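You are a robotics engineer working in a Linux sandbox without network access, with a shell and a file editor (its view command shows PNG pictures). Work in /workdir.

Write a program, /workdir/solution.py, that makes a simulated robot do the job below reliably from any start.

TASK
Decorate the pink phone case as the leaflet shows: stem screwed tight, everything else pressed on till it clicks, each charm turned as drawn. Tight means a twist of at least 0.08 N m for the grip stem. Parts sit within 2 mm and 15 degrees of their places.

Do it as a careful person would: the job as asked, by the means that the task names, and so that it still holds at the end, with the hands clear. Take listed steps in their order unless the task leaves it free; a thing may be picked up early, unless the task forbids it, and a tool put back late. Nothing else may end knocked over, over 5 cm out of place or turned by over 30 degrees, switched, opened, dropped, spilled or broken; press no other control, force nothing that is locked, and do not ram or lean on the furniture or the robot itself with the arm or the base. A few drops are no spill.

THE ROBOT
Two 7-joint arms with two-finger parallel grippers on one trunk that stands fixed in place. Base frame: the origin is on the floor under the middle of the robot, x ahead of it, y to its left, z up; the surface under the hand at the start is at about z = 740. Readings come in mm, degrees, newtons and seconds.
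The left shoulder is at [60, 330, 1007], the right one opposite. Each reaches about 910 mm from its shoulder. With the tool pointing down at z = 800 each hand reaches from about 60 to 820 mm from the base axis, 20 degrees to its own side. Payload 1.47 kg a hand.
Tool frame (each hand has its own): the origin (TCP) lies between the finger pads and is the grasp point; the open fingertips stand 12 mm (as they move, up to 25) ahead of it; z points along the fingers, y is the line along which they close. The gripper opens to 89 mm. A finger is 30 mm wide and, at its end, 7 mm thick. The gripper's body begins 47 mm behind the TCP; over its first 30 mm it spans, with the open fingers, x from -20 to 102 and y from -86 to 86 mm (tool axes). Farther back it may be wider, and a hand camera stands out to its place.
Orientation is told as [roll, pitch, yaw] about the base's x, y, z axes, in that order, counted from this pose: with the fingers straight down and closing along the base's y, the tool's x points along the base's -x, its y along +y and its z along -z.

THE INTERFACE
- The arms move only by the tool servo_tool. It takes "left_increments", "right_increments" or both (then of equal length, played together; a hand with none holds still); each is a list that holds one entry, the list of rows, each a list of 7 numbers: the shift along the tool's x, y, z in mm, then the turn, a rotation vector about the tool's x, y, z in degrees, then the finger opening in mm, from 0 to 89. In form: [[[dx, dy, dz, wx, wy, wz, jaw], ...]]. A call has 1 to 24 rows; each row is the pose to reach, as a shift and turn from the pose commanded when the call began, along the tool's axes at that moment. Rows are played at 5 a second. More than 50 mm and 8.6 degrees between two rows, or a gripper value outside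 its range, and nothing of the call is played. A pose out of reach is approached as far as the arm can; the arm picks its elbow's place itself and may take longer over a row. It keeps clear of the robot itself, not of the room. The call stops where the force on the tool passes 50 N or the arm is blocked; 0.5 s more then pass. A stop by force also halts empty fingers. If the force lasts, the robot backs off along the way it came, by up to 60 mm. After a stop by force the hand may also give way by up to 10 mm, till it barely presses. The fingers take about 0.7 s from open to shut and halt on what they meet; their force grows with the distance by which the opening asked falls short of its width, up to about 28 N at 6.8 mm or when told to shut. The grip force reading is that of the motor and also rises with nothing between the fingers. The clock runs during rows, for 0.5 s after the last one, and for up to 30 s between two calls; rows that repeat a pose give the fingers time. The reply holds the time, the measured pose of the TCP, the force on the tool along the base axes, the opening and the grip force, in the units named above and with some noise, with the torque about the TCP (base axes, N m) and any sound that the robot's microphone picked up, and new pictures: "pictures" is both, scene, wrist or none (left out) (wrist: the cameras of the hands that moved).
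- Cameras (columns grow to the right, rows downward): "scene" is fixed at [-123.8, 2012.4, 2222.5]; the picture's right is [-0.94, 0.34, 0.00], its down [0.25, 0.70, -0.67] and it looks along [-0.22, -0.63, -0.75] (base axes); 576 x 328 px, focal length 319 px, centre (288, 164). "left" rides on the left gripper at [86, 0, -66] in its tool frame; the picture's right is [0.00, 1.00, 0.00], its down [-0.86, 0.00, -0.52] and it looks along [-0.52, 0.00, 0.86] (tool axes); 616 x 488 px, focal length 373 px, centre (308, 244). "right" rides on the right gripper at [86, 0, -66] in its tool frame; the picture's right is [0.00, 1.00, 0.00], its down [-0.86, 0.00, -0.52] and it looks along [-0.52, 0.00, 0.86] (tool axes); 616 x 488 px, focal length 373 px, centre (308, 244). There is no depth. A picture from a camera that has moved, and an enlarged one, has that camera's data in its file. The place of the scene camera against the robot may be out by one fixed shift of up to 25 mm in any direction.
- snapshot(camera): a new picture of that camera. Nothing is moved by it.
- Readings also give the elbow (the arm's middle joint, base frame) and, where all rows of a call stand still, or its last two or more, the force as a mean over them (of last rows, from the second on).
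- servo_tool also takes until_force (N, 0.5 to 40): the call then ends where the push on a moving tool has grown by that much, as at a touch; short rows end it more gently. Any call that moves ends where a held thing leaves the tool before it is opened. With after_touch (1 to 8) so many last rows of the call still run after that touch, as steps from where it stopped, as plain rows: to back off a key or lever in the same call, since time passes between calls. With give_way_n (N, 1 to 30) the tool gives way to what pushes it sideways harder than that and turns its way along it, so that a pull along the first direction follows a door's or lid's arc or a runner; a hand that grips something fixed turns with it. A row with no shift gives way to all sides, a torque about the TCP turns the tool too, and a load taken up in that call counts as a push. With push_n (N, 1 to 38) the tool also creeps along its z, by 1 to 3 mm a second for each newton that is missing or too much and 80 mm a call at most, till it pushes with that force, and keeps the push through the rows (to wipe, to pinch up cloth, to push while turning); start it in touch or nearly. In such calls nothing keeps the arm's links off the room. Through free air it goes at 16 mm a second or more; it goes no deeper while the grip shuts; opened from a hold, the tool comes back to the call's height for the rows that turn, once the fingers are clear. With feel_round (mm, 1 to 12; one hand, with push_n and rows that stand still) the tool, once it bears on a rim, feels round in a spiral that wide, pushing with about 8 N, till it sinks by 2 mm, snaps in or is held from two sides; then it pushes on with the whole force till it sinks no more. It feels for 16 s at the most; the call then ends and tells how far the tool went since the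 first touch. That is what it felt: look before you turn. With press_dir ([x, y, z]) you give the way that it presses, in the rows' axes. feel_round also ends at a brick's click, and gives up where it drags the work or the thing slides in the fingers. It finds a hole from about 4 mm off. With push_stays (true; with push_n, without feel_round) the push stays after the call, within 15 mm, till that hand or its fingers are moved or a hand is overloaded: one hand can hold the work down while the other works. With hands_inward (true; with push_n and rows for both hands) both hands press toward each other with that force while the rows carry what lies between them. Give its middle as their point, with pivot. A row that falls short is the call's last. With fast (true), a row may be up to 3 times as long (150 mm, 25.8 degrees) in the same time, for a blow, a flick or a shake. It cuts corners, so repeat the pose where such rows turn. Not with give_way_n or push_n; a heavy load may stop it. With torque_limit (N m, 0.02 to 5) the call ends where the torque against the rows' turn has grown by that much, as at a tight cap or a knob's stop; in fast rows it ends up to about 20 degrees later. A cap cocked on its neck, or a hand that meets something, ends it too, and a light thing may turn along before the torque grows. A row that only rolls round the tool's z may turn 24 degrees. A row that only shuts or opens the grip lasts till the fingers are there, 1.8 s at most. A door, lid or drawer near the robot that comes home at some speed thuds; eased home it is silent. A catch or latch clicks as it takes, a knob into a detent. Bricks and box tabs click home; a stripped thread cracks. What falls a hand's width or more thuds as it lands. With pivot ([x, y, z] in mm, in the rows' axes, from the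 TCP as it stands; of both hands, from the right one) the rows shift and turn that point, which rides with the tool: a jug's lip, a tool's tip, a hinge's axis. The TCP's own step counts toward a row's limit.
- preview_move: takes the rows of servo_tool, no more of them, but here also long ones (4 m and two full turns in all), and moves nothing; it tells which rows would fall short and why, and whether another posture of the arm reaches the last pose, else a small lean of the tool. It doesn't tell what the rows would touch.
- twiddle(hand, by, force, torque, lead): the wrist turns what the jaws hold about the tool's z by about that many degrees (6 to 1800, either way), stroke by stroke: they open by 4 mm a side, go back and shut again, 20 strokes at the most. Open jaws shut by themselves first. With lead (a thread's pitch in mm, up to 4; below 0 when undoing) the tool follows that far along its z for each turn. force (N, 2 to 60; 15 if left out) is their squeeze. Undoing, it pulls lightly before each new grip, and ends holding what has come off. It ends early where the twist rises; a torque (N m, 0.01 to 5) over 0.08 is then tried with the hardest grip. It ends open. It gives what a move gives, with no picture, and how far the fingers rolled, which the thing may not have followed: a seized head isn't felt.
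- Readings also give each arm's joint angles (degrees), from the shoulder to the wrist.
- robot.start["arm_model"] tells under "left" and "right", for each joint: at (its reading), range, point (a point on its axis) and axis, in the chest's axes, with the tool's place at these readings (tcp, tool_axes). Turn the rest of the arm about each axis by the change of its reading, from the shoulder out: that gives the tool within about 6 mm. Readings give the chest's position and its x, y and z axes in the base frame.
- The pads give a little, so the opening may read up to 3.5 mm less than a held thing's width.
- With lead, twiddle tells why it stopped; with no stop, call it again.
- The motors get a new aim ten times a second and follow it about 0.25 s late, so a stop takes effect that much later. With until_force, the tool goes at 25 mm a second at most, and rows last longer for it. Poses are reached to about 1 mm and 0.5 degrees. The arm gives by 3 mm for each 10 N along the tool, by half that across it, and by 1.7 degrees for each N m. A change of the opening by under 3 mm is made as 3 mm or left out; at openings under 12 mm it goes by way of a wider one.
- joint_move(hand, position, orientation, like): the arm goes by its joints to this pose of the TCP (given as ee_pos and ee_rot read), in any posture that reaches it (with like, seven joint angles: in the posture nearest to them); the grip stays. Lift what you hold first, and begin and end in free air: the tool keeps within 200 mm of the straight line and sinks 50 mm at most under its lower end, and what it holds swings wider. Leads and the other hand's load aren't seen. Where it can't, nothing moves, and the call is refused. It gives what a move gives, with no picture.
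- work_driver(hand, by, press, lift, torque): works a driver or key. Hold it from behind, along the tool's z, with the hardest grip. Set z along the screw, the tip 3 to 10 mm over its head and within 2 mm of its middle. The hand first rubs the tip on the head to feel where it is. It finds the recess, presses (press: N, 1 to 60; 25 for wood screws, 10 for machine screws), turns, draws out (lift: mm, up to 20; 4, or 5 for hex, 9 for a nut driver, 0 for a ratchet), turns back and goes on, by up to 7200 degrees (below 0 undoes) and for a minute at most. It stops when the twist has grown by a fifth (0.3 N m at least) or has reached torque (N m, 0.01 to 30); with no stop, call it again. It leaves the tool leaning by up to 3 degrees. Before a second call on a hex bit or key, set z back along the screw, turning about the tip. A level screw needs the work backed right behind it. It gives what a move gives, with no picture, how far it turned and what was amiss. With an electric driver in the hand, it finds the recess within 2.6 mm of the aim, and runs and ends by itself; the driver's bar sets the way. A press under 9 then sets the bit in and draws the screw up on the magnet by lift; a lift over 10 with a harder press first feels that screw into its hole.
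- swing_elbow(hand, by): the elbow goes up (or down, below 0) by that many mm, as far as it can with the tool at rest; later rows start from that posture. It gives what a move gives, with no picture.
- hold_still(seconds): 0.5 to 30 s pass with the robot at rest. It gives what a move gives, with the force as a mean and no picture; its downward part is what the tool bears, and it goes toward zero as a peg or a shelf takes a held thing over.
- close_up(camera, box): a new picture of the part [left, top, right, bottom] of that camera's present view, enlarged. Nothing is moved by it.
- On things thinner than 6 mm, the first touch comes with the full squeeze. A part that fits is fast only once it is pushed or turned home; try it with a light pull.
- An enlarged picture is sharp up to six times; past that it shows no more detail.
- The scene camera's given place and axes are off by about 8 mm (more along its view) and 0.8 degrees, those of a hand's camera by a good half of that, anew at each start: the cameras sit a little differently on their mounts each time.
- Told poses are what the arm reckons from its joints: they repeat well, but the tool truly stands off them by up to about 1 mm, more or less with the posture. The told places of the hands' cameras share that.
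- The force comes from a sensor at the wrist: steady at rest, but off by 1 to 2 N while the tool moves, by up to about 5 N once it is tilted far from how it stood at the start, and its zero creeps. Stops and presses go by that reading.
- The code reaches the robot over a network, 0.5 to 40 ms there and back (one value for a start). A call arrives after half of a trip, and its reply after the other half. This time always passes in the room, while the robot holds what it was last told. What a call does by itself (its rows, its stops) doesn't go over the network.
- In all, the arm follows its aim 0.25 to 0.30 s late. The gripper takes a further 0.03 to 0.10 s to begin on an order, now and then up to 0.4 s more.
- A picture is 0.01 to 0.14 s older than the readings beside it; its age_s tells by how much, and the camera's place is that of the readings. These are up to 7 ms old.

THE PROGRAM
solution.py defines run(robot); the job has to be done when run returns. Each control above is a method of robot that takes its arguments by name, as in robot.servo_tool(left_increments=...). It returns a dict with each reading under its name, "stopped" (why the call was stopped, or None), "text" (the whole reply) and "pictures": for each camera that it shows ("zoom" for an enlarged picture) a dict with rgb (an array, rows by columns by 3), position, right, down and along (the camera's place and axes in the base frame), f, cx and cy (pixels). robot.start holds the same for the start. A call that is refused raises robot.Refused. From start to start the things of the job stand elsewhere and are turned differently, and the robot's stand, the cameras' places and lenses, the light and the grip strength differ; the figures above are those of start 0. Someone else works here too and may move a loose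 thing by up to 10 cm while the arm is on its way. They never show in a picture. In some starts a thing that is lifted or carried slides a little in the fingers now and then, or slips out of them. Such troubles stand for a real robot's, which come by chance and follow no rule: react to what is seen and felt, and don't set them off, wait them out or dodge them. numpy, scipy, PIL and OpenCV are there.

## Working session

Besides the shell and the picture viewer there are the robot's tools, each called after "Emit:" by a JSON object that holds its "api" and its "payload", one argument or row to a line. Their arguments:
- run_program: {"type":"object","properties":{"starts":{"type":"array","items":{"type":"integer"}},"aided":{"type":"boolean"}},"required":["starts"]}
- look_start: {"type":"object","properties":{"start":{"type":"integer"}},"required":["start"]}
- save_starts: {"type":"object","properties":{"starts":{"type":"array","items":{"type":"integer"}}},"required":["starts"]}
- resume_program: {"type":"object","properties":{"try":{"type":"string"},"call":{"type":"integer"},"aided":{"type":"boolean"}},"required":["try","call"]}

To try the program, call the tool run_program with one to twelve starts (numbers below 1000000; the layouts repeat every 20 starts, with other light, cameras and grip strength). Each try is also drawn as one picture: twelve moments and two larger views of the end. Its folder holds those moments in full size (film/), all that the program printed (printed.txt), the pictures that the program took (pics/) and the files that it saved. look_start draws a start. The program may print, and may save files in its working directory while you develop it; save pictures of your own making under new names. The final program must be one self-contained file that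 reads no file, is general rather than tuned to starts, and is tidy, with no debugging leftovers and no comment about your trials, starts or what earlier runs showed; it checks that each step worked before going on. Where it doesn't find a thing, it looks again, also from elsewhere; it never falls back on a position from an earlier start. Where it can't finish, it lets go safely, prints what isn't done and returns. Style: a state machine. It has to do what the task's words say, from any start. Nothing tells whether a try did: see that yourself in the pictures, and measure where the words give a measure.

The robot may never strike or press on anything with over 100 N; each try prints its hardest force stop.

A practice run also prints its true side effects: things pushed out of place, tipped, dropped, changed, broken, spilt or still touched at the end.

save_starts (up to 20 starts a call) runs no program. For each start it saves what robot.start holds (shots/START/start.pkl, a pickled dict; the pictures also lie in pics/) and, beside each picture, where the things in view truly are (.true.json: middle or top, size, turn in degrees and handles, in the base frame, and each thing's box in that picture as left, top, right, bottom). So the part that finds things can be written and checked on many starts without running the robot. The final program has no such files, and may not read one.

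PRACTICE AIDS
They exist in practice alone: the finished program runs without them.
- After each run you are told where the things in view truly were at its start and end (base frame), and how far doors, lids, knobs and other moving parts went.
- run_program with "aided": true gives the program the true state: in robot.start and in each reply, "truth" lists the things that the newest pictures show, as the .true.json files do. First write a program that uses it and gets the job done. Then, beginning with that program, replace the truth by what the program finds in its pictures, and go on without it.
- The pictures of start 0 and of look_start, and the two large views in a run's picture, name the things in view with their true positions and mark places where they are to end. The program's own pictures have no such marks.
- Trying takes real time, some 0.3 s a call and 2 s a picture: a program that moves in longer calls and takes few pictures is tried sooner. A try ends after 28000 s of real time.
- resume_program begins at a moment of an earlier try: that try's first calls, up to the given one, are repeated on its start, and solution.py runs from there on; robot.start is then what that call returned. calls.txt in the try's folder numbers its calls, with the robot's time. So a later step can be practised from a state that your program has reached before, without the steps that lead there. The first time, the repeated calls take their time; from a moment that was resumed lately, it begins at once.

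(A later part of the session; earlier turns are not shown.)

```bash
cd /workdir && awk '$1>=85 && $1<=165' runs/026_start7/trace.txt | cut -c1-200; awk '$1>=960 && $1<=1003' runs/026_start4/trace.txt | cut -c1-200
```

```text
  88.3    #68 l [ 339.8  399.7 1019.7] w100 E-14 F [ 0.3 -0.5 -0.2] gap 88.8
  89.2    #69 l [ 340.2  400.2 1019.9] w100 E5 F [ 0.  -0.4 -0.2] gap 88.8
  92.2    #70 r [ 366.  -113.1  841.4] w151 E22 F [ 0.  -0.3 -0.3] gap 88.8
  93.1    #71 r [ 365.7 -113.9  841.3] w150 E23 F [-0.1 -0.2 -0.1] gap 88.8
  94.9    #73 r [345.5   1.6 841. ] w134 E-10 F [-0.1 -0.2 -0.1] gap 88.8
  98.5    #75 r [323.4 -52.3 840.2] w74 E12 F [ 0.1 -0.3 -0.2] gap 88.8
 100.3    #77 r [414.2  23.3 840.1] w77 E-46 F [ 0.1 -0.3 -0.1] gap 88.8
 100.3  fit inspect [392.22 -45.97 754.99] tilt 125.9 yaw -172.8 score -21 out 0.77 amiss 0.03 err [-0.2  0.  -0.1] T125
 100.3 == decide stem
 100.3  plan right (hand,90,180,0) w 8.0 pick [346.  32.   1.] put [357.  70.   1.] cpu 0.1
 100.3 == pick stem
 105.0    #79 r [348.3 -38.5 787.6] w34 E-51 F [ 0.2 -0.2 -0.5] gap 13.6
 106.9    #81 r [369.3 -42.5 772.1] w32 E-58 F [ 0.1  0.1 -0.4] gap 13.6
 108.7    #82 r [372.6 -42.8 770. ] w32 E-59 F [ 0.1  0.3 -0.5] gap 13.6 stopped in row 6 (right hand): UF
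 110.0    #83 r [372.6 -42.8 770.1] w32 E-59 F [0.1 0.3 0. ] gap 7.2
 110.0  fit grasp [392.47 -46.56 754.99] tilt 125.4 yaw 0.2 score 44 out 0.92 amiss 0.02 err [-0.9  0.6 -0.1] T125
 110.0 == carry stem
 111.4    #84 r [372.2 -43.  781.3] w34 E-53 F [ 0.   0.  -0.6] gap 7.2
 116.8    #85 r [390.3 -17.4 857.1] w212 E42 F [-0.2 -0.3 -0.7] gap 0.0 stopped in row 16 (right hand): the held thing left the tool; the commanded pose is now the measured one
 116.8 PRINT stem: stopped in row 16 (right hand): the held thing left the tool; the commanded pose is now the measured one
 116.8 == recover stem
 117.6    #86 r [390.3 -17.6 857. ] w212 E32 F [-0.2 -0.3 -0.6] gap 0.0
 119.0    #87 r [390.3 -17.6 857.1] w212 E32 F [-0.3 -0.5 -0.7] gap 4.0
 120.5    #88 r [385.  -24.5 865.2] w210 E18 F [-0.2 -0.3 -0.7] gap 4.0
 122.4    #89 r [385.2 -24.5 893.2] w202 E-23 F [ 0.  -0.5 -0.7] gap 4.0
 122.4 == find stem
 127.8    #90 r [323.4 -42.  843.3] w211 E-194 F [ 0.  -0.1 -0.2] gap 88.4
 128.7    #91 r [323.5 -42.1 843.2] w211 E-194 F [-0.2 -0.2 -0.3] gap 88.4
 130.2    #93 r [323.9 -41.5 842.8] w211 E-60 F [ 0.  -0.1 -0.1] gap 88.4 right hand out of reach, approached as far as the arm can: row 1
 131.9    #94 r [436.5 -75.9 843.5] w226 E62 F [ 0.1 -0.5 -0.1] gap 88.4
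 135.2    #96 r [411.7 -94.3 843.1] w284 E24 F [-0.1 -0.4 -0.2] gap 88.4
 137.0    #98 r [502.1 -18.5 842.7] w282 E93 F [ 0.2 -0.4 -0.1] gap 88.4
 137.0  fit inspect [434.14 -28.25 755.19] tilt 125.3 yaw -155.5 score 123 out 0.82 amiss 0.02 err [-0.2  0.1  0.1] T125
 137.0 == decide stem
 137.0  plan left (hand,90,180,-4) w 8.0 pick [405. 303.   1.] put [344. 290.   1.] cpu 0.1
 137.0 == pick stem
 139.6    #100 r [502.1 -19.  842.8] w281 E48 F [ 0.2 -0.3 -0.2] gap 88.4 right hand out of reach, approached as far as the arm can: row 1
 143.2    #101 r [ 338.9 -399.7 1020.4] w260 E-141 F [ 0.1 -0.2  0. ] gap 88.4
 144.7    #102 r [ 339.7 -400.3 1019.9] w260 E-5 F [ 0.1 -0.4  0. ] gap 88.4
 149.9    #103 l [391.2 -32.8 790.4] w302 E64 F [-0.4 -0.3 -0.2] gap 13.6
 151.8    #105 l [412.5 -32.  774.7] w303 E69 F [-0.2 -0.2  0. ] gap 13.6
 152.7    #106 l [412.5 -31.9 774.5] w303 E69 F [-0.2 -0.2 -0.1] gap 13.6
 153.7    #107 l [412.9 -31.7 775.1] w303 E68 F [-0.2 -0.5 -0.3] gap 13.6
 155.5    #108 l [416.1 -31.3 772.5] w303 E69 F [-0.5 -0.3 -0.1] gap 13.6 stopped in row 7 (left hand): UF
 156.9    #109 l [416.1 -31.4 772.7] w303 E69 F [ 0.1 -0.5  0.6] gap 7.6
 156.9  fit grasp [434.23 -28.76 755.18] tilt 125.1 yaw -32.7 score 39 out 0.87 amiss 0.01 err [-1.1 -0.4  0.2] T124
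 156.9 == carry stem
 158.4    #110 l [415.8 -31.3 784.7] w301 E65 F [-0.4 -0.6  0.2] gap 0.0 stopped in row 4 (left hand): the held thing left the tool; the commanded pose is now the measured one
 158.4 PRINT stem: stopped in row 4 (left hand): the held thing left the tool; the commanded pose is now the measured one
 158.4 == recover stem
 159.1    #111 l [415.8 -31.3 784.7] w301 E65 F [-0.2 -0.4 -0.1] gap 0.0
 160.5    #112 l [415.8 -31.3 784.6] w301 E65 F [-0.4 -0.3 -0.2] gap 4.0
 162.0    #113 l [406.1 -31.8 791.4] w300 E63 F [-0.5 -0.3 -0.3] gap 4.0
 163.9    #114 l [405.6 -32.  819.4] w296 E53 F [-0.3 -0.3 -0.2] gap 4.0
 163.9 == find stem
 961.5    #568 l [ 340.4  399.6 1020.9] w260 E26 F [0.  0.4 0.1] gap 88.8
 962.5    #569 l [ 340.   400.2 1019.8] w260 E2 F [0.3 0.2 0.5] gap 88.8
 962.5 == carry triangle
 963.9    #570 r [506.8  32.1 940.7] w116 E-15 F [-1.6 -0.6  0.9] gap 16.0
 968.3    #571 r [456.5  -2.1 808.9] w110 E3 F [-0.5 -0.7  0.4] gap 16.0
 968.3 == set_down triangle
 970.3    #572 r [456.6  -2.2 779. ] w110 E3 F [-0.7 -0.6  0.4] gap 16.0
 971.3    #573 r [456.7  -2.2 779.1] w111 E3 F [-0.7 -0.7  0.6] gap 16.0
 972.2    #574 r [457.4  -1.8 778.7] w111 E4 F [-0.7 -0.6  0.6] gap 16.0
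 973.2    #575 r [456.8  -1.1 778.9] w110 E3 F [-0.5 -0.6  0.5] gap 16.0
 975.8    #576 r [457.   -0.8 770.9] w110 E3 F [-0.6 -0.7  1. ] gap 16.0 stopped in row 10 (right hand): UF
 977.2    #577 r [457.5  -1.3 770.8] w110 E4 F [-0.6 -0.6  0.6] gap 21.2
 978.8    #578 r [457.3  -1.5 782.9] w110 E3 F [-0.4 -0.6  0.5] gap 21.2
 980.7    #579 r [457.   -1.7 810.9] w110 E3 F [-0.4 -0.6  0.6] gap 21.2
 980.7 == find triangle
 982.1    #580 r [394.4 -29.4 831.8] w99 E-0 F [-0.4 -0.6  0.7] gap 88.4
 984.0    #582 r [453.3  72.4 832.7] w97 E0 F [-0.5 -0.7  0.5] gap 88.4
 984.0  fit inspect [458.62   1.14 743.99] tilt 2.1 yaw 30.3 score 64 out 0.85 amiss 0.05 err [ 1.2 -0.3 -0.1] T0
 984.0 == decide triangle
 984.0  plan left (gaug,-90,0,7) w 16.4 pick [438. 129.   1.] put [500. 108.   1.] cpu 0.1
 984.0 == pick triangle
 988.7    #584 r [ 340.1 -399.9 1020. ] w100 E-99 F [-0.5 -0.6  0.4] gap 88.4
 990.1    #585 r [ 339.6 -400.1 1019.4] w100 E2 F [-0.4 -0.7  0.6] gap 88.4
 995.5    #586 l [451.4  39.6 818.9] w141 E17 F [0.2 0.3 0.3] gap 24.8
 996.9    #587 l [461.8   7.9 801.4] w129 E26 F [-0.1  0.5  0.2] gap 24.8
 996.9  fit grasp [458.55   1.15 743.99] tilt 0.0 yaw -89.5 score -75 out 0.10 amiss 0.50 err [-38.7  70.2   1.9] T90
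 996.9 PRINT triangle: it is no longer where it was
 996.9 == recover triangle
 997.8    #589 l [461.8   7.9 801.5] w129 E25 F [0.  0.4 0.2] gap 24.8
 999.2    #590 l [461.8   7.9 801.5] w129 E25 F [-0.1  0.6  0.2] gap 29.6
1000.8    #591 l [462.    7.6 813.7] w129 E25 F [ 0.2  0.3 -0.2] gap 29.6
1002.7    #592 l [461.8   7.8 841.1] w129 E22 F [0.2 0.2 0.2] gap 29.6
1002.7 == find triangle
```

```bash
cd /workdir && wc -l src/*.py && cat src/00_head.py src/10_geom.py src/20_arm.py
```

```text
   10 src/00_head.py
   75 src/10_geom.py
  237 src/20_arm.py
  104 src/30_case.py
  124 src/40_parts.py
  199 src/50_fit.py
  167 src/60_bench.py
  156 src/70_plan.py
  555 src/80_job.py
 1627 total
import functools
import math
import re

import cv2
import numpy as np
from scipy.optimize import least_squares
from scipy.spatial.transform import Rotation


# ---------------------------------------------------------------- geometry

UP = np.array([0.0, 0.0, 1.0])
TOOL_DOWN = np.diag([-1.0, 1.0, -1.0])


def unit(v):
    v = np.asarray(v, float)
    return v / np.maximum(np.linalg.norm(v, axis=-1, keepdims=True), 1e-9)


def turn(vector):
    """The rotation by a rotation vector in degrees."""
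    return cv2.Rodrigues(np.radians(np.asarray(vector, float)))[0]


def turn_of(R):
    return Rotation.from_matrix(R).as_rotvec(degrees=True)


def spin(angle):
    c, s = math.cos(math.radians(angle)), math.sin(math.radians(angle))
    return np.array([[c, -s, 0.0], [s, c, 0.0], [0.0, 0.0, 1.0]])


def angle_between(a, b):
    return math.degrees(math.acos(min(1.0, max(-1.0, float(unit(a) @ unit(b))))))


def swing(a, b):
    """The shortest rotation that takes direction a to direction b."""
    axis = np.cross(a, b)
    if np.linalg.norm(axis) < 1e-7:
        axis = np.cross(a, [1.0, 0.0, 0.0] if abs(unit(a)[0]) < 0.9 else [0.0, 1.0, 0.0])
    return turn(unit(axis) * angle_between(a, b))


def heading(v):
    return math.degrees(math.atan2(v[1], v[0]))


def wrap(angle, period=360.0):
    return (angle + period / 2) % period - period / 2


def tool_axes(yaw, lean=0.0):
    """Fingers down, turned by yaw; a positive lean raises the camera's side."""
    return spin(yaw) @ TOOL_DOWN @ turn([0, lean, 0])


class Pose:
    """A rigid frame: axes R and origin p."""

    def __init__(self, R, p):
        self.R, self.p = np.array(R, float), np.array(p, float)

    def __matmul__(self, other):
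        return Pose(self.R @ other.R, self.R @ other.p + self.p)

    def __call__(self, points):
        return np.asarray(points, float) @ self.R.T + self.p

    @property
    def inverse(self):
        return Pose(self.R.T, -self.R.T @ self.p)

    @property
    def tilt(self):
        return angle_between(self.R[:, 2], UP)

    def shifted(self, shift):
        return Pose(self.R, self.p + shift)

    def raised(self, height):
        return Pose(self.R, self.p + height * UP)
# ---------------------------------------------------------------- hands and cameras

CAMERA_MOUNT = Pose(np.array([[0, 1, 0], [-0.85622, 0, -0.51661], [-0.51661, 0, 0.85622]]).T, [86.4, 0, -66.1])
WIDE_OPEN = 89.0
UPPER_ARM, FOREARM, WRIST_OFFSET, WRIST = 297.0, 351.0, 76.0, 246.8
FOREARM_CRANK = math.radians(12.8)
ARM_LENGTH = 647.0


def fingertip(gap):
    """How far the fingertips stand ahead of the TCP at this opening."""
    return float(np.interp(gap, [0, 12, 20, 30, 40, 60, 89], [24.2, 25.1, 25.2, 24.7, 23.9, 21.0, 12.2]))


class Trouble(Exception):
    """A step did not work out; the state machine decides what comes next."""


class View:
    """A picture with the pose of the tool that carried its camera."""

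    def __init__(self, picture, tool, mount, gains=(1.0, 1.0, 1.0)):
        self.rgb = np.ascontiguousarray(picture["rgb"])
        self.gains = np.array(gains, np.float32)
        self.f = float(picture["f"])
        self.centre = np.array([picture["cx"] - 0.5, picture["cy"] - 0.5])
        self.size = np.array(self.rgb.shape[1::-1])
        self.tool = tool
        self.camera = tool @ mount

    def project(self, points, camera=None):
        camera = camera or self.camera
        local = (np.asarray(points, float) - camera.p) @ camera.R
        return self.centre + self.f * local[..., :2] / np.maximum(local[..., 2:], 1.0)

    def rays(self, pixels):
        flat = (np.asarray(pixels, float) - self.centre) / self.f
        return np.concatenate([flat, np.ones(flat.shape[:-1] + (1,))], -1) @ self.camera.R.T

    def on_level(self, pixels, z):
        rays = self.rays(pixels)
        return self.camera.p + rays * (z - self.camera.p[2]) / np.minimum(rays[..., 2:], -0.02)

    def scale(self, point):
        """Pixels per mm at this point."""
        return self.f / max((np.asarray(point) - self.camera.p) @ self.camera.R[:, 2], 1.0)

    def shows(self, pixels, margin=0):
        return np.all((pixels >= margin) & (pixels <= self.size - 1 - margin), axis=-1)

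    def colours(self, blur):
        """The picture, white-balanced and smoothed, from 0 to about 1."""
        return cv2.GaussianBlur(self.rgb * self.gains / 255, (0, 0), blur)

    def sample(self, image, points):
        """The image's values at a grid of points in the room."""
        pixels = self.project(points).astype(np.float32)
        return cv2.remap(image, pixels[..., 0], pixels[..., 1], cv2.INTER_LINEAR, borderMode=cv2.BORDER_REPLICATE)


class Hand:
    """One arm with its gripper and camera."""

    def __init__(self, robot, side, latest, sounds):
        self.robot, self.side, self.latest, self.sounds = robot, side, latest, sounds
        self.sign = 1 if side == "left" else -1
        self.shoulder = np.array(robot.start["chest position"]) + robot.start["arm_model"][side]["point"][0]
        self.lens = robot.start["pictures"][side]
        self.mount, self.gains, self.case = CAMERA_MOUNT, np.ones(3), None
        self.jaw, self.command, self.weight = WIDE_OPEN, self.pose, 1
        self.held, self.held_gap, self.parked = None, 0.0, False

    def read(self, name):
        return self.latest[f"{self.side}_{name}"]

    def note(self, reply):
        self.latest.update({"stopped": None, **reply})
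        self.sounds.update(re.findall(r"\w+", " ".join(re.findall(r"heard:(.*)", reply["text"]))))
        return reply

    @property
    def pose(self):
        R = Rotation.from_euler("xyz", self.read("ee_rot"), degrees=True).as_matrix()
        return Pose(R @ TOOL_DOWN, self.read("ee_pos"))

    @property
    def force(self):
        return np.array(self.read("contact_force"))

    @property
    def gap(self):
        return float(self.read("finger_gap"))

    @property
    def holding(self):
        return self.held is not None and self.gap > 0.7 * self.held_gap

    def posture(self, pose):
        """With the elbow up: the distance from shoulder to wrist, how far the last joint is wound (0 to 360),
        and the sine of the wrist's bend."""
        along = pose.R[:, 2]
        forearm = arm = pose.p - WRIST * along - self.shoulder
        ahead = arm - (arm @ along) * along
        for _ in range(2):
            span = arm - math.copysign(WRIST_OFFSET, forearm @ ahead) * unit(forearm - (forearm @ along) * along)
            length = math.sqrt(span @ span)
            droop = FOREARM_CRANK + math.acos(min(1.0, (length ** 2 + FOREARM ** 2 - UPPER_ARM ** 2) / (2 * length * FOREARM)))
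            forearm = math.cos(droop) * span / length + math.sin(droop) * unit(span * span[2] - length ** 2 * UP)
        x, y, _ = forearm @ pose.R
        return length, heading([-x, -y]) % 360, math.copysign(math.hypot(x, y), forearm @ ahead)

    def winding(self, pose):
        return self.posture(pose)[1]

    def reaches(self, pose):
        length, winding, bend = self.posture(pose)
        return 200 < length < ARM_LENGTH - 5 and 22 < winding < 338 and bend > 0.2

    def play(self, rows, **options):
        """Plays rows of (shift, turn, opening) and returns the reply."""
        rows = [[float(x) for x in (*shift, *vector, jaw)] for shift, vector, jaw in rows]
        return self.note(self.robot.servo_tool(**{f"{self.side}_increments": [rows]}, pictures="none", **options))

    def track(self, afresh=False):
        """Draws the estimate of the commanded pose toward the reading, which scatters round it."""
        miss = self.pose.p - self.command.p
        self.weight = 1 if afresh or np.linalg.norm(miss) > 2.5 else min(self.weight + 1, 4)
        self.command = Pose(turn(turn_of(self.pose.R @ self.command.R.T) / self.weight) @ self.command.R,
                            self.command.p + miss / self.weight)

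    def path(self, start, goal, step):
        """Poses from start to goal that turn the way round that the last joint allows."""
        leans, yaws = [], []
        for pose in (start, goal):
            lean = swing(-UP, pose.R[:, 2])
            about = heading(pose.p - self.shoulder) + self.winding(pose)
            leans.append(turn_of(lean))
            yaws.append(about + wrap(heading(-(lean.T @ pose.R)[:, 0]) - about))
        angle = math.hypot(yaws[1] - yaws[0], np.linalg.norm(leans[1] - leans[0]))
        count = max(1, math.ceil(np.linalg.norm(goal.p - start.p) / step), math.ceil(angle / 7.5))
        return [Pose(turn(leans[0] + s * (leans[1] - leans[0])) @ tool_axes(yaws[0] + s * (yaws[1] - yaws[0])),
                     start.p + s * (goal.p - start.p)) for s in np.arange(1, count + 1) / count]

    def follow(self, poses, **options):
        """Goes through the poses. Returns why it was stopped, or None."""
        for first in range(0, len(poses), 23):
            leg, back = poses[first:first + 23], self.command.inverse
            rows = [(back(pose.p), turn_of(back.R @ pose.R), self.jaw) for pose in leg]
            reply = self.play(rows + rows[-1:], **options)
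            stopped = reply["stopped"] or ("out of reach" in reply["text"] and "the arm fell short")
            if stopped and "row's line" in stopped:
                way = unit(leg[-1].p - self.command.p)
                self.command = Pose(self.command.R, self.command.p + way * (way @ (self.pose.p - self.command.p)))
            else:
                self.command = leg[-1]
                if stopped or np.linalg.norm(self.force) < 4:
                    self.track(afresh=bool(stopped))
            if stopped:
                return stopped
        return None

    def move(self, goal, step=40.0, **options):
        return self.follow(self.path(self.command, goal, step), **options)

    def settle(self, goal, within=0.55):
        """Takes out what is left of the way to the goal."""
        for _ in range(3):
            if np.linalg.norm(self.pose.p - goal.p) < within or self.move(goal):
                break

    def joint_move(self, pose, like):
        orientation = Rotation.from_matrix(pose.R @ TOOL_DOWN).as_euler("xyz", degrees=True)
        self.note(self.robot.joint_move(hand=self.side, position=pose.p.tolist(), orientation=orientation.tolist(), like=like))
        self.track(afresh=True)

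    def relax(self):
        """Makes the tool's present pose the commanded one, which ends any push."""
        self.joint_move(self.pose, self.read("joint angles"))

    def straighten(self, pose):
        """Goes to a pose high in free air, with the elbow straight up."""
        bearing, winding = heading(pose.p - self.shoulder), self.winding(pose)
        self.joint_move(pose, [-self.sign * bearing, -15, 0, 120, 0, 75, self.sign * (winding - 180)])

    def touch(self, goal):
        """Goes slowly to the goal. Tells whether it met something on the way."""
        return "row's line" in (self.move(goal, 1.2, until_force=3) or "")

    def press(self, force):
        """Presses straight down; the aim leans toward the shoulder, as the arm gives outward under load."""
        way = 0.5 * unit((self.shoulder - self.pose.p) * [1, 1, 0]) - UP
        if not self.move(self.command.shifted(min(force + 3, 30) * way), 1.47, until_force=force):
            self.relax()

    def push(self, force, turns=(0,) * 4, **options):
        """Keeps up a downward push while the tool turns by these angles about its z."""
        down = self.command.R.T @ -UP
        self.play([((0, 0, 0), (0, 0, angle), self.jaw) for angle in turns], push_n=force, press_dir=down.tolist(), **options)
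        self.relax()

    def raise_elbow(self):
        """Keeps the elbow from swinging out into the room."""
        sideways = unit(np.cross(UP, self.pose([0, 0, -WRIST]) - self.shoulder))
        if abs(sideways @ (self.read("elbow") - self.shoulder)) > 65:
            self.note(self.robot.swing_elbow(hand=self.side, by=200))
            self.track()

    def set_jaw(self, jaw):
        self.jaw = jaw
        return self.play([((0, 0, 0), (0, 0, 0), jaw)] * 3)

    def let_go(self, margin):
        self.held = None
        self.set_jaw(min(self.gap + 2 * margin, WIDE_OPEN))

    def withdraw(self, distance=12.0, height=28.0):
        """Backs off along the fingers, then rises. Returns why it was stopped, or None."""
        return (self.move(self.command.shifted(-distance * self.command.R[:, 2]), distance / 4, until_force=5)
                or self.move(self.command.raised(height), 10, until_force=8))

    def look(self):
        picture = self.note(self.robot.snapshot(camera=self.side))["pictures"][self.side]
        return View(picture, self.pose, self.mount, self.gains)

    def look_at(self, point, radius):
        """An enlarged picture of what lies within the radius of the point."""
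        whole = View(self.lens, self.pose, self.mount)
        half = np.minimum(max(radius * whole.scale(point), 41) * whole.size / whole.size[1], whole.size / 2)
        centre = np.clip(whole.project(point), half, whole.size - half)
        box = [int(round(x)) for x in (*(centre - half), *(centre + half))]
        picture = self.note(self.robot.close_up(camera=self.side, box=box))["pictures"]["zoom"]
        return View(picture, self.pose, self.mount, self.gains)

    def viewpoint(self, point, R, distance, below=-6.0, right=0.0):
        """The tool pose with axes R whose camera sees the point so many degrees below and right of its axis."""
        ray = self.mount.R @ unit([math.tan(math.radians(right)), math.tan(math.radians(below)), 1])
        return Pose(R, point - R @ (self.mount.p + distance * ray))
```

```bash
cd /workdir && cat src/30_case.py src/40_parts.py
```

```text
# ---------------------------------------------------------------- the case

TABLE_HEIGHT = 740.0
CASE_ABOVE_TABLE = 29.0
CASE_SIZE = np.array([81.0, 169.0])
CASE_PINK = np.array([200.0, 124.0, 148.0])
WINDOW = np.array([-19.4, 46.4, 0.0])
HOLES = {"star": (21, 65), "round": (21, 33), "stem": (0, -5), "triangle": (-25, -34),
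         "square": (25, -34), "heart": (0, -52), "diamond": (-25, -70), "hexagon": (25, -70)}


def pink_pixels(view):
    red, green, blue = np.moveaxis(cv2.GaussianBlur(view.rgb, (0, 0), 0.8) + 1.0, -1, 0)
    return (red > 1.22 * green) & (red < 2.0 * green) & (blue > 0.93 * green) & (red > 1.08 * blue) & (red > 45)


def outlines(mask):
    contours = cv2.findContours(mask.astype(np.uint8), cv2.RETR_EXTERNAL, cv2.CHAIN_APPROX_NONE)[0]
    return sorted((contour[:, 0] for contour in contours), key=cv2.contourArea, reverse=True)


def spot_case(view):
    """The rough pose of the case's face, if the whole of it is in view."""
    level = TABLE_HEIGHT + CASE_ABOVE_TABLE
    pink = pink_pixels(view)
    for outline in outlines(pink)[:4]:
        box = cv2.boxPoints(cv2.minAreaRect(view.on_level(outline, level)[:, :2].astype(np.float32)))
        short, long = sorted((box[1] - box[0], box[2] - box[1]), key=np.linalg.norm)
        if np.abs([np.linalg.norm(short), np.linalg.norm(long)] - CASE_SIZE - 4).max() > 14:
            continue
        for yaw in (heading(long) - 90, heading(long) + 90):
            case = Pose(spin(yaw), [*box.mean(0), level])
            probes = view.project(case([WINDOW, -WINDOW * [1, 0.4, 1]])).round().astype(int)
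            if view.shows(probes).all() and list(pink[probes[:, 1], probes[:, 0]]) == [False, True]:
                return case
    return None


def spot_hole(view, point, slack, diameter=6.0):
    """The pixel at the middle of the dark hole near this point of the case, or None."""
    scale = view.scale(point)
    reach = int((slack + diameter) * scale)
    corner = np.maximum(view.project(point).round().astype(int) - reach, 0)
    patch = view.rgb[corner[1]:corner[1] + 2 * reach, corner[0]:corner[0] + 2 * reach, 0].astype(np.float32)
    if min(patch.shape) < 8 or not view.shows(view.project(point)):
        return None
    width = int(1.6 * diameter * scale) | 1
    face = cv2.morphologyEx(cv2.GaussianBlur(patch, (0, 0), 0.3 * scale), cv2.MORPH_CLOSE, np.ones((width, width)))
    shade = patch / (face + 1)
    best = None
    for outline in outlines(cv2.GaussianBlur(shade, (0, 0), 0.15 * scale) < 0.66):
        if len(outline) < 10 or outline.min() == 0 or (outline.max(0) >= np.array(patch.shape[::-1]) - 1).any():
            continue
        inside = cv2.fillConvexPoly(np.zeros(patch.shape, np.uint8), cv2.convexHull(outline), 1)
        rim = view.on_level(outline + corner, point[2])[:, :2]
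        radii = np.linalg.norm(rim - rim.mean(0), axis=1) + 0.5 / scale
        if abs(2 * radii.mean() / diameter - 1) > 0.22 or radii.std() > 0.12 * radii.mean():
            continue
        dark = np.percentile(shade[inside > 0], 75)
        weight = np.clip((0.92 - shade) / max(0.92 - dark, 0.2), 0, 1) * cv2.dilate(inside, np.ones((5, 5)))
        rows, columns = np.indices(patch.shape)
        pixel = corner + np.array([(columns * weight).sum(), (rows * weight).sum()]) / weight.sum()
        miss = np.linalg.norm(view.on_level(pixel, point[2]) - point)
        if miss < slack and (best is None or miss < best[0]):
            best = miss, pixel


def spot_holes(view, case, slack, names=HOLES):
    """Pairs of a hole's place on the case and its pixel."""
    found = [(np.array([*HOLES[name], 0.0]), 8.6 if name == "stem" else 6.0) for name in names]
    found = [(place, spot_hole(view, case(place), slack, diameter)) for place, diameter in found]
    return [(place, pixel) for place, pixel in found if pixel is not None]


def calibrate(sightings, case):
    """Fits the camera's mount and the case's pose to (view, holes) pairs; also gives the error in pixels."""
    def unpack(x):
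        return CAMERA_MOUNT @ Pose(turn(x[:3]), x[3:6]), Pose(spin(x[6]) @ case.R, case.p + x[7:10])

    def errors(x):
        mount, fitted = unpack(x)
        rows = []
        for (view, holes), shift in zip(sightings, x[10:].reshape(-1, 3)):
            places, pixels = map(np.array, zip(*holes))
            rows.append(view.project(fitted(places) + shift, view.tool @ mount) - pixels)
        return np.concatenate(rows).ravel()

    def residuals(x):
        priors = [x[:3] / 0.7, x[3:6] / 6.0, [(case.p[2] + x[9] - TABLE_HEIGHT - CASE_ABOVE_TABLE) / 1.0], x[10:] / 0.2]
        return np.concatenate([errors(x) / 0.25, *priors])

    x = least_squares(residuals, np.zeros(10 + 3 * len(sightings)), loss="soft_l1", f_scale=2.0).x
    return *unpack(x), float(np.median(np.abs(errors(x))))


def white_balance(view, case):
    """The gains that bring the case's face to its nominal colour."""
    grid = np.mgrid[-30:31:4, -70:71:4, 0:1].reshape(3, -1).T
    pixels = view.project(case(grid)).round().astype(int)
    columns, rows = pixels[view.shows(pixels)].T
    return CASE_PINK / np.median(view.rgb[rows, columns][pink_pixels(view)[rows, columns]], axis=0)


# ---------------------------------------------------------------- the parts

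SOCKET_DEPTH = 4.5


def arc(radius, start, end, corners, centre=(0.0, 0.0)):
    angles = np.radians(np.linspace(start, end, corners))
    return centre + np.reshape(radius, (-1, 1)) * np.c_[np.cos(angles), np.sin(angles)]


def polygon(radius, corners=36, start=90.0, centre=(0.0, 0.0)):
    return arc(radius, start, start + 360 - 360 / corners, corners, centre)


def rounded_box(width, length, radius):
    centres = np.array([(1, 1), (-1, 1), (-1, -1), (1, -1)]) * [width / 2 - radius, length / 2 - radius]
    return np.vstack([arc(radius, 90 * k, 90 * k + 90, 6, centre) for k, centre in enumerate(centres)])


def heart_outline():
    lobe = arc(4.7, -39, 150, 12, (4.3, 3.3))
    return np.vstack([[(0, -8.8)], lobe, [(0, 5.2)], lobe[::-1] * [-1, 1]])


class Shape:
    """A body of upright prisms (outline, bottom, top), less its hollows."""

    CELL = 0.25

    def __init__(self, prisms, hollows=()):
        self.pieces = [np.array([(*point, z) for point in outline for z in levels]) for outline, *levels in prisms]
        self.corners = np.vstack(self.pieces)
        self.low, high = self.corners.min(0) - 1, self.corners.max(0) + 1
        self.middle, self.radius = (self.low + high) / 2, np.linalg.norm(high - self.low - 2) / 2
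        self.cells = np.zeros(np.ceil((high - self.low) / self.CELL).astype(int), bool)
        edges = []
        for solid, bodies in ((True, prisms), (False, hollows)):
            for outline, bottom, top in bodies:
                corners = np.round(((outline - self.low[:2]) / self.CELL - 0.5) * 16).astype(np.int32)
                section = cv2.fillPoly(np.zeros(self.cells.shape[:2], np.uint8), [corners[:, ::-1].copy()], 1, shift=4)
                first, last = (round((z - self.low[2]) / self.CELL) for z in (bottom, top))
                self.cells[section > 0, first:last] = solid
                edges += self.trace(outline if solid else outline[::-1], bottom, top)
        self.points, self.tangents, self.first, self.second, self.lengths = map(np.array, zip(*edges))
        self.sharp = (self.first * self.second).sum(1) < 0.85
        self.bulk = self.low + (np.argwhere(self.cells[1::3, 1::3, 1::3]) * 3 + 1.5) * self.CELL

    @staticmethod
    def trace(outline, bottom, top):
        """Points along a prism's edges, each with its direction, its two faces' normals and its length."""
        def dots(a, b):
            count = max(1, round(np.linalg.norm(b - a) / 1.2))
            return [(a + (k + 0.5) / count * (b - a), unit(b - a), np.linalg.norm(b - a) / count) for k in range(count)]

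        ring = np.c_[outline, np.zeros(len(outline))]
        normals = unit(np.cross(np.roll(ring, -1, 0) - ring, UP))
        edges = []
        for a, b, normal, before in zip(ring, np.roll(ring, -1, 0), normals, np.roll(normals, 1, 0)):
            for start, end, other in ((a + top * UP, b + top * UP, UP), (a + bottom * UP, b + bottom * UP, -UP),
                                      (a + bottom * UP, a + top * UP, before)):
                edges += [(point, tangent, normal, other, length) for point, tangent, length in dots(start, end)]
        return edges

    def contains(self, points):
        index = np.clip(((points - self.low) / self.CELL).astype(int), 0, np.array(self.cells.shape) - 1)
        return self.cells[index[..., 0], index[..., 1], index[..., 2]]

    def visible(self, eye):
        """The edge points seen from the eye: places, directions across them, lengths, and which are outer edges."""
        rays = unit(eye - self.points)
        first, second = (self.first * rays).sum(1) > 0, (self.second * rays).sum(1) > 0
        keep = np.flatnonzero((first != second) | (first & self.sharp))
        rays, rim, bulge = rays[keep], (first != second)[keep], unit(self.first + self.second)[keep]
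        across = unit(np.cross(self.tangents[keep], rays))
        across *= np.where((across * bulge).sum(1, keepdims=True) < 0, -1, 1)
        start = self.points[keep] + 0.45 * np.where(rim[:, None], across, bulge)
        march = rays[:, None] * np.arange(0, 22, 0.8)[:, None]
        seen = ~self.contains(start[:, None] + march).any(1)
        outer = rim & ~self.contains(start[:, None] - march).any(1)
        return self.points[keep][seen], across[seen], self.lengths[keep][seen], outer[seen]


class Part:
    """A thing to fit. Its origin is under the middle of its head; y points to the top of the leaflet's drawing."""

    def __init__(self, name, shape, seat, symmetry, grips, stub, colour):
        self.name, self.shape, self.symmetry, self.grips, self.stub, self.colour = name, shape, symmetry, grips, stub, colour
        self.seat = np.array(seat, float)
        self.reach = -shape.corners[:, 2].min() or SOCKET_DEPTH
        self.height = shape.corners[:, 2].max()
        self.waist = shape.pieces[0][:, 2].mean()
        self.span = np.linalg.norm(shape.corners[:, :2], axis=1).max()
        self.footprint = shape.cells.any(2).sum() * shape.CELL ** 2

    def twins(self, pose, step=10):
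        """The poses in which the part looks the same as in this one."""
        return [Pose(pose.R @ spin(angle), pose.p) for angle in np.arange(0, 360, 360 / self.symmetry if self.symmetry else step)]


def charm(name, outline, symmetry, grips, colour):
    shape = Shape([(outline, 0.1, 7.9), (polygon(2.5, 16), -2.8, 0.1), (polygon(1.8, 12), -4, -2.8)])
    return Part(name, shape, (*HOLES[name], 0), symmetry, grips, (5.0, 0), colour)


def leaflet_parts():
    """The parts in the leaflet's order. Symmetry 0 is round; grips are the headings along which the fingers may
    close on the head; a stub is what they can take from below: its width, and the level up to which they come;
    a colour is its hue, how far that may stray, and its least saturation."""
    stem = Shape([(polygon(12.75), 0, 8), (polygon(7.0, 28), 8, 18), (polygon(4.0, 16), -3, 0), (polygon(3.2, 16), -4, -3)])
    rails = [(rounded_box(2.4, 44, 0.5) + (x, 0), -4, 0) for x in (-11.5, 11.5)]
    guard = Shape([(rounded_box(31, 61, 6), 0, 5), *rails], [(polygon(7.6, 28, centre=(0, y)), 0, 5) for y in (-17.9, 0, 17.9)])
    disc = Shape([(polygon(17.0, 48), 0, 8), (polygon(15.5, 48), 8, 9.5)], [(polygon(7.25, 28), 0, SOCKET_DEPTH)])
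    return [Part("stem", stem, (*HOLES["stem"], 0), 0, (0,), (8.0, 0), None),
            Part("guard", guard, WINDOW, 2, (0,), (25.4, 0), (43, 19, 0.45)),
            charm("round", polygon(8.45), 0, (0,), (21, 11, 0.68)),
            charm("star", polygon(np.tile([10.4, 5.2], 5), 10), 5, (90,), (45, 11, 0.72)),
            charm("heart", heart_outline(), 1, (90, 0), (0, 12, 0.54)),
            charm("square", polygon(10.5, 4, 45), 4, (0,), (128, 35, 0.22)),
            charm("triangle", polygon(10.9, 3), 3, (90,), (272, 24, 0.42)),
            charm("hexagon", polygon(9.2, 6, 0), 6, (90,), (185, 22, 0.32)),
            charm("diamond", polygon([10.5, 7.5, 10.5, 7.5], 4), 2, (35.5, -35.5), (224, 17, 0.45)),
            Part("disc", disc, (*HOLES["stem"], 13.5), 0, (0,), (34.0, 2), (268, 26, 0.24))]
```

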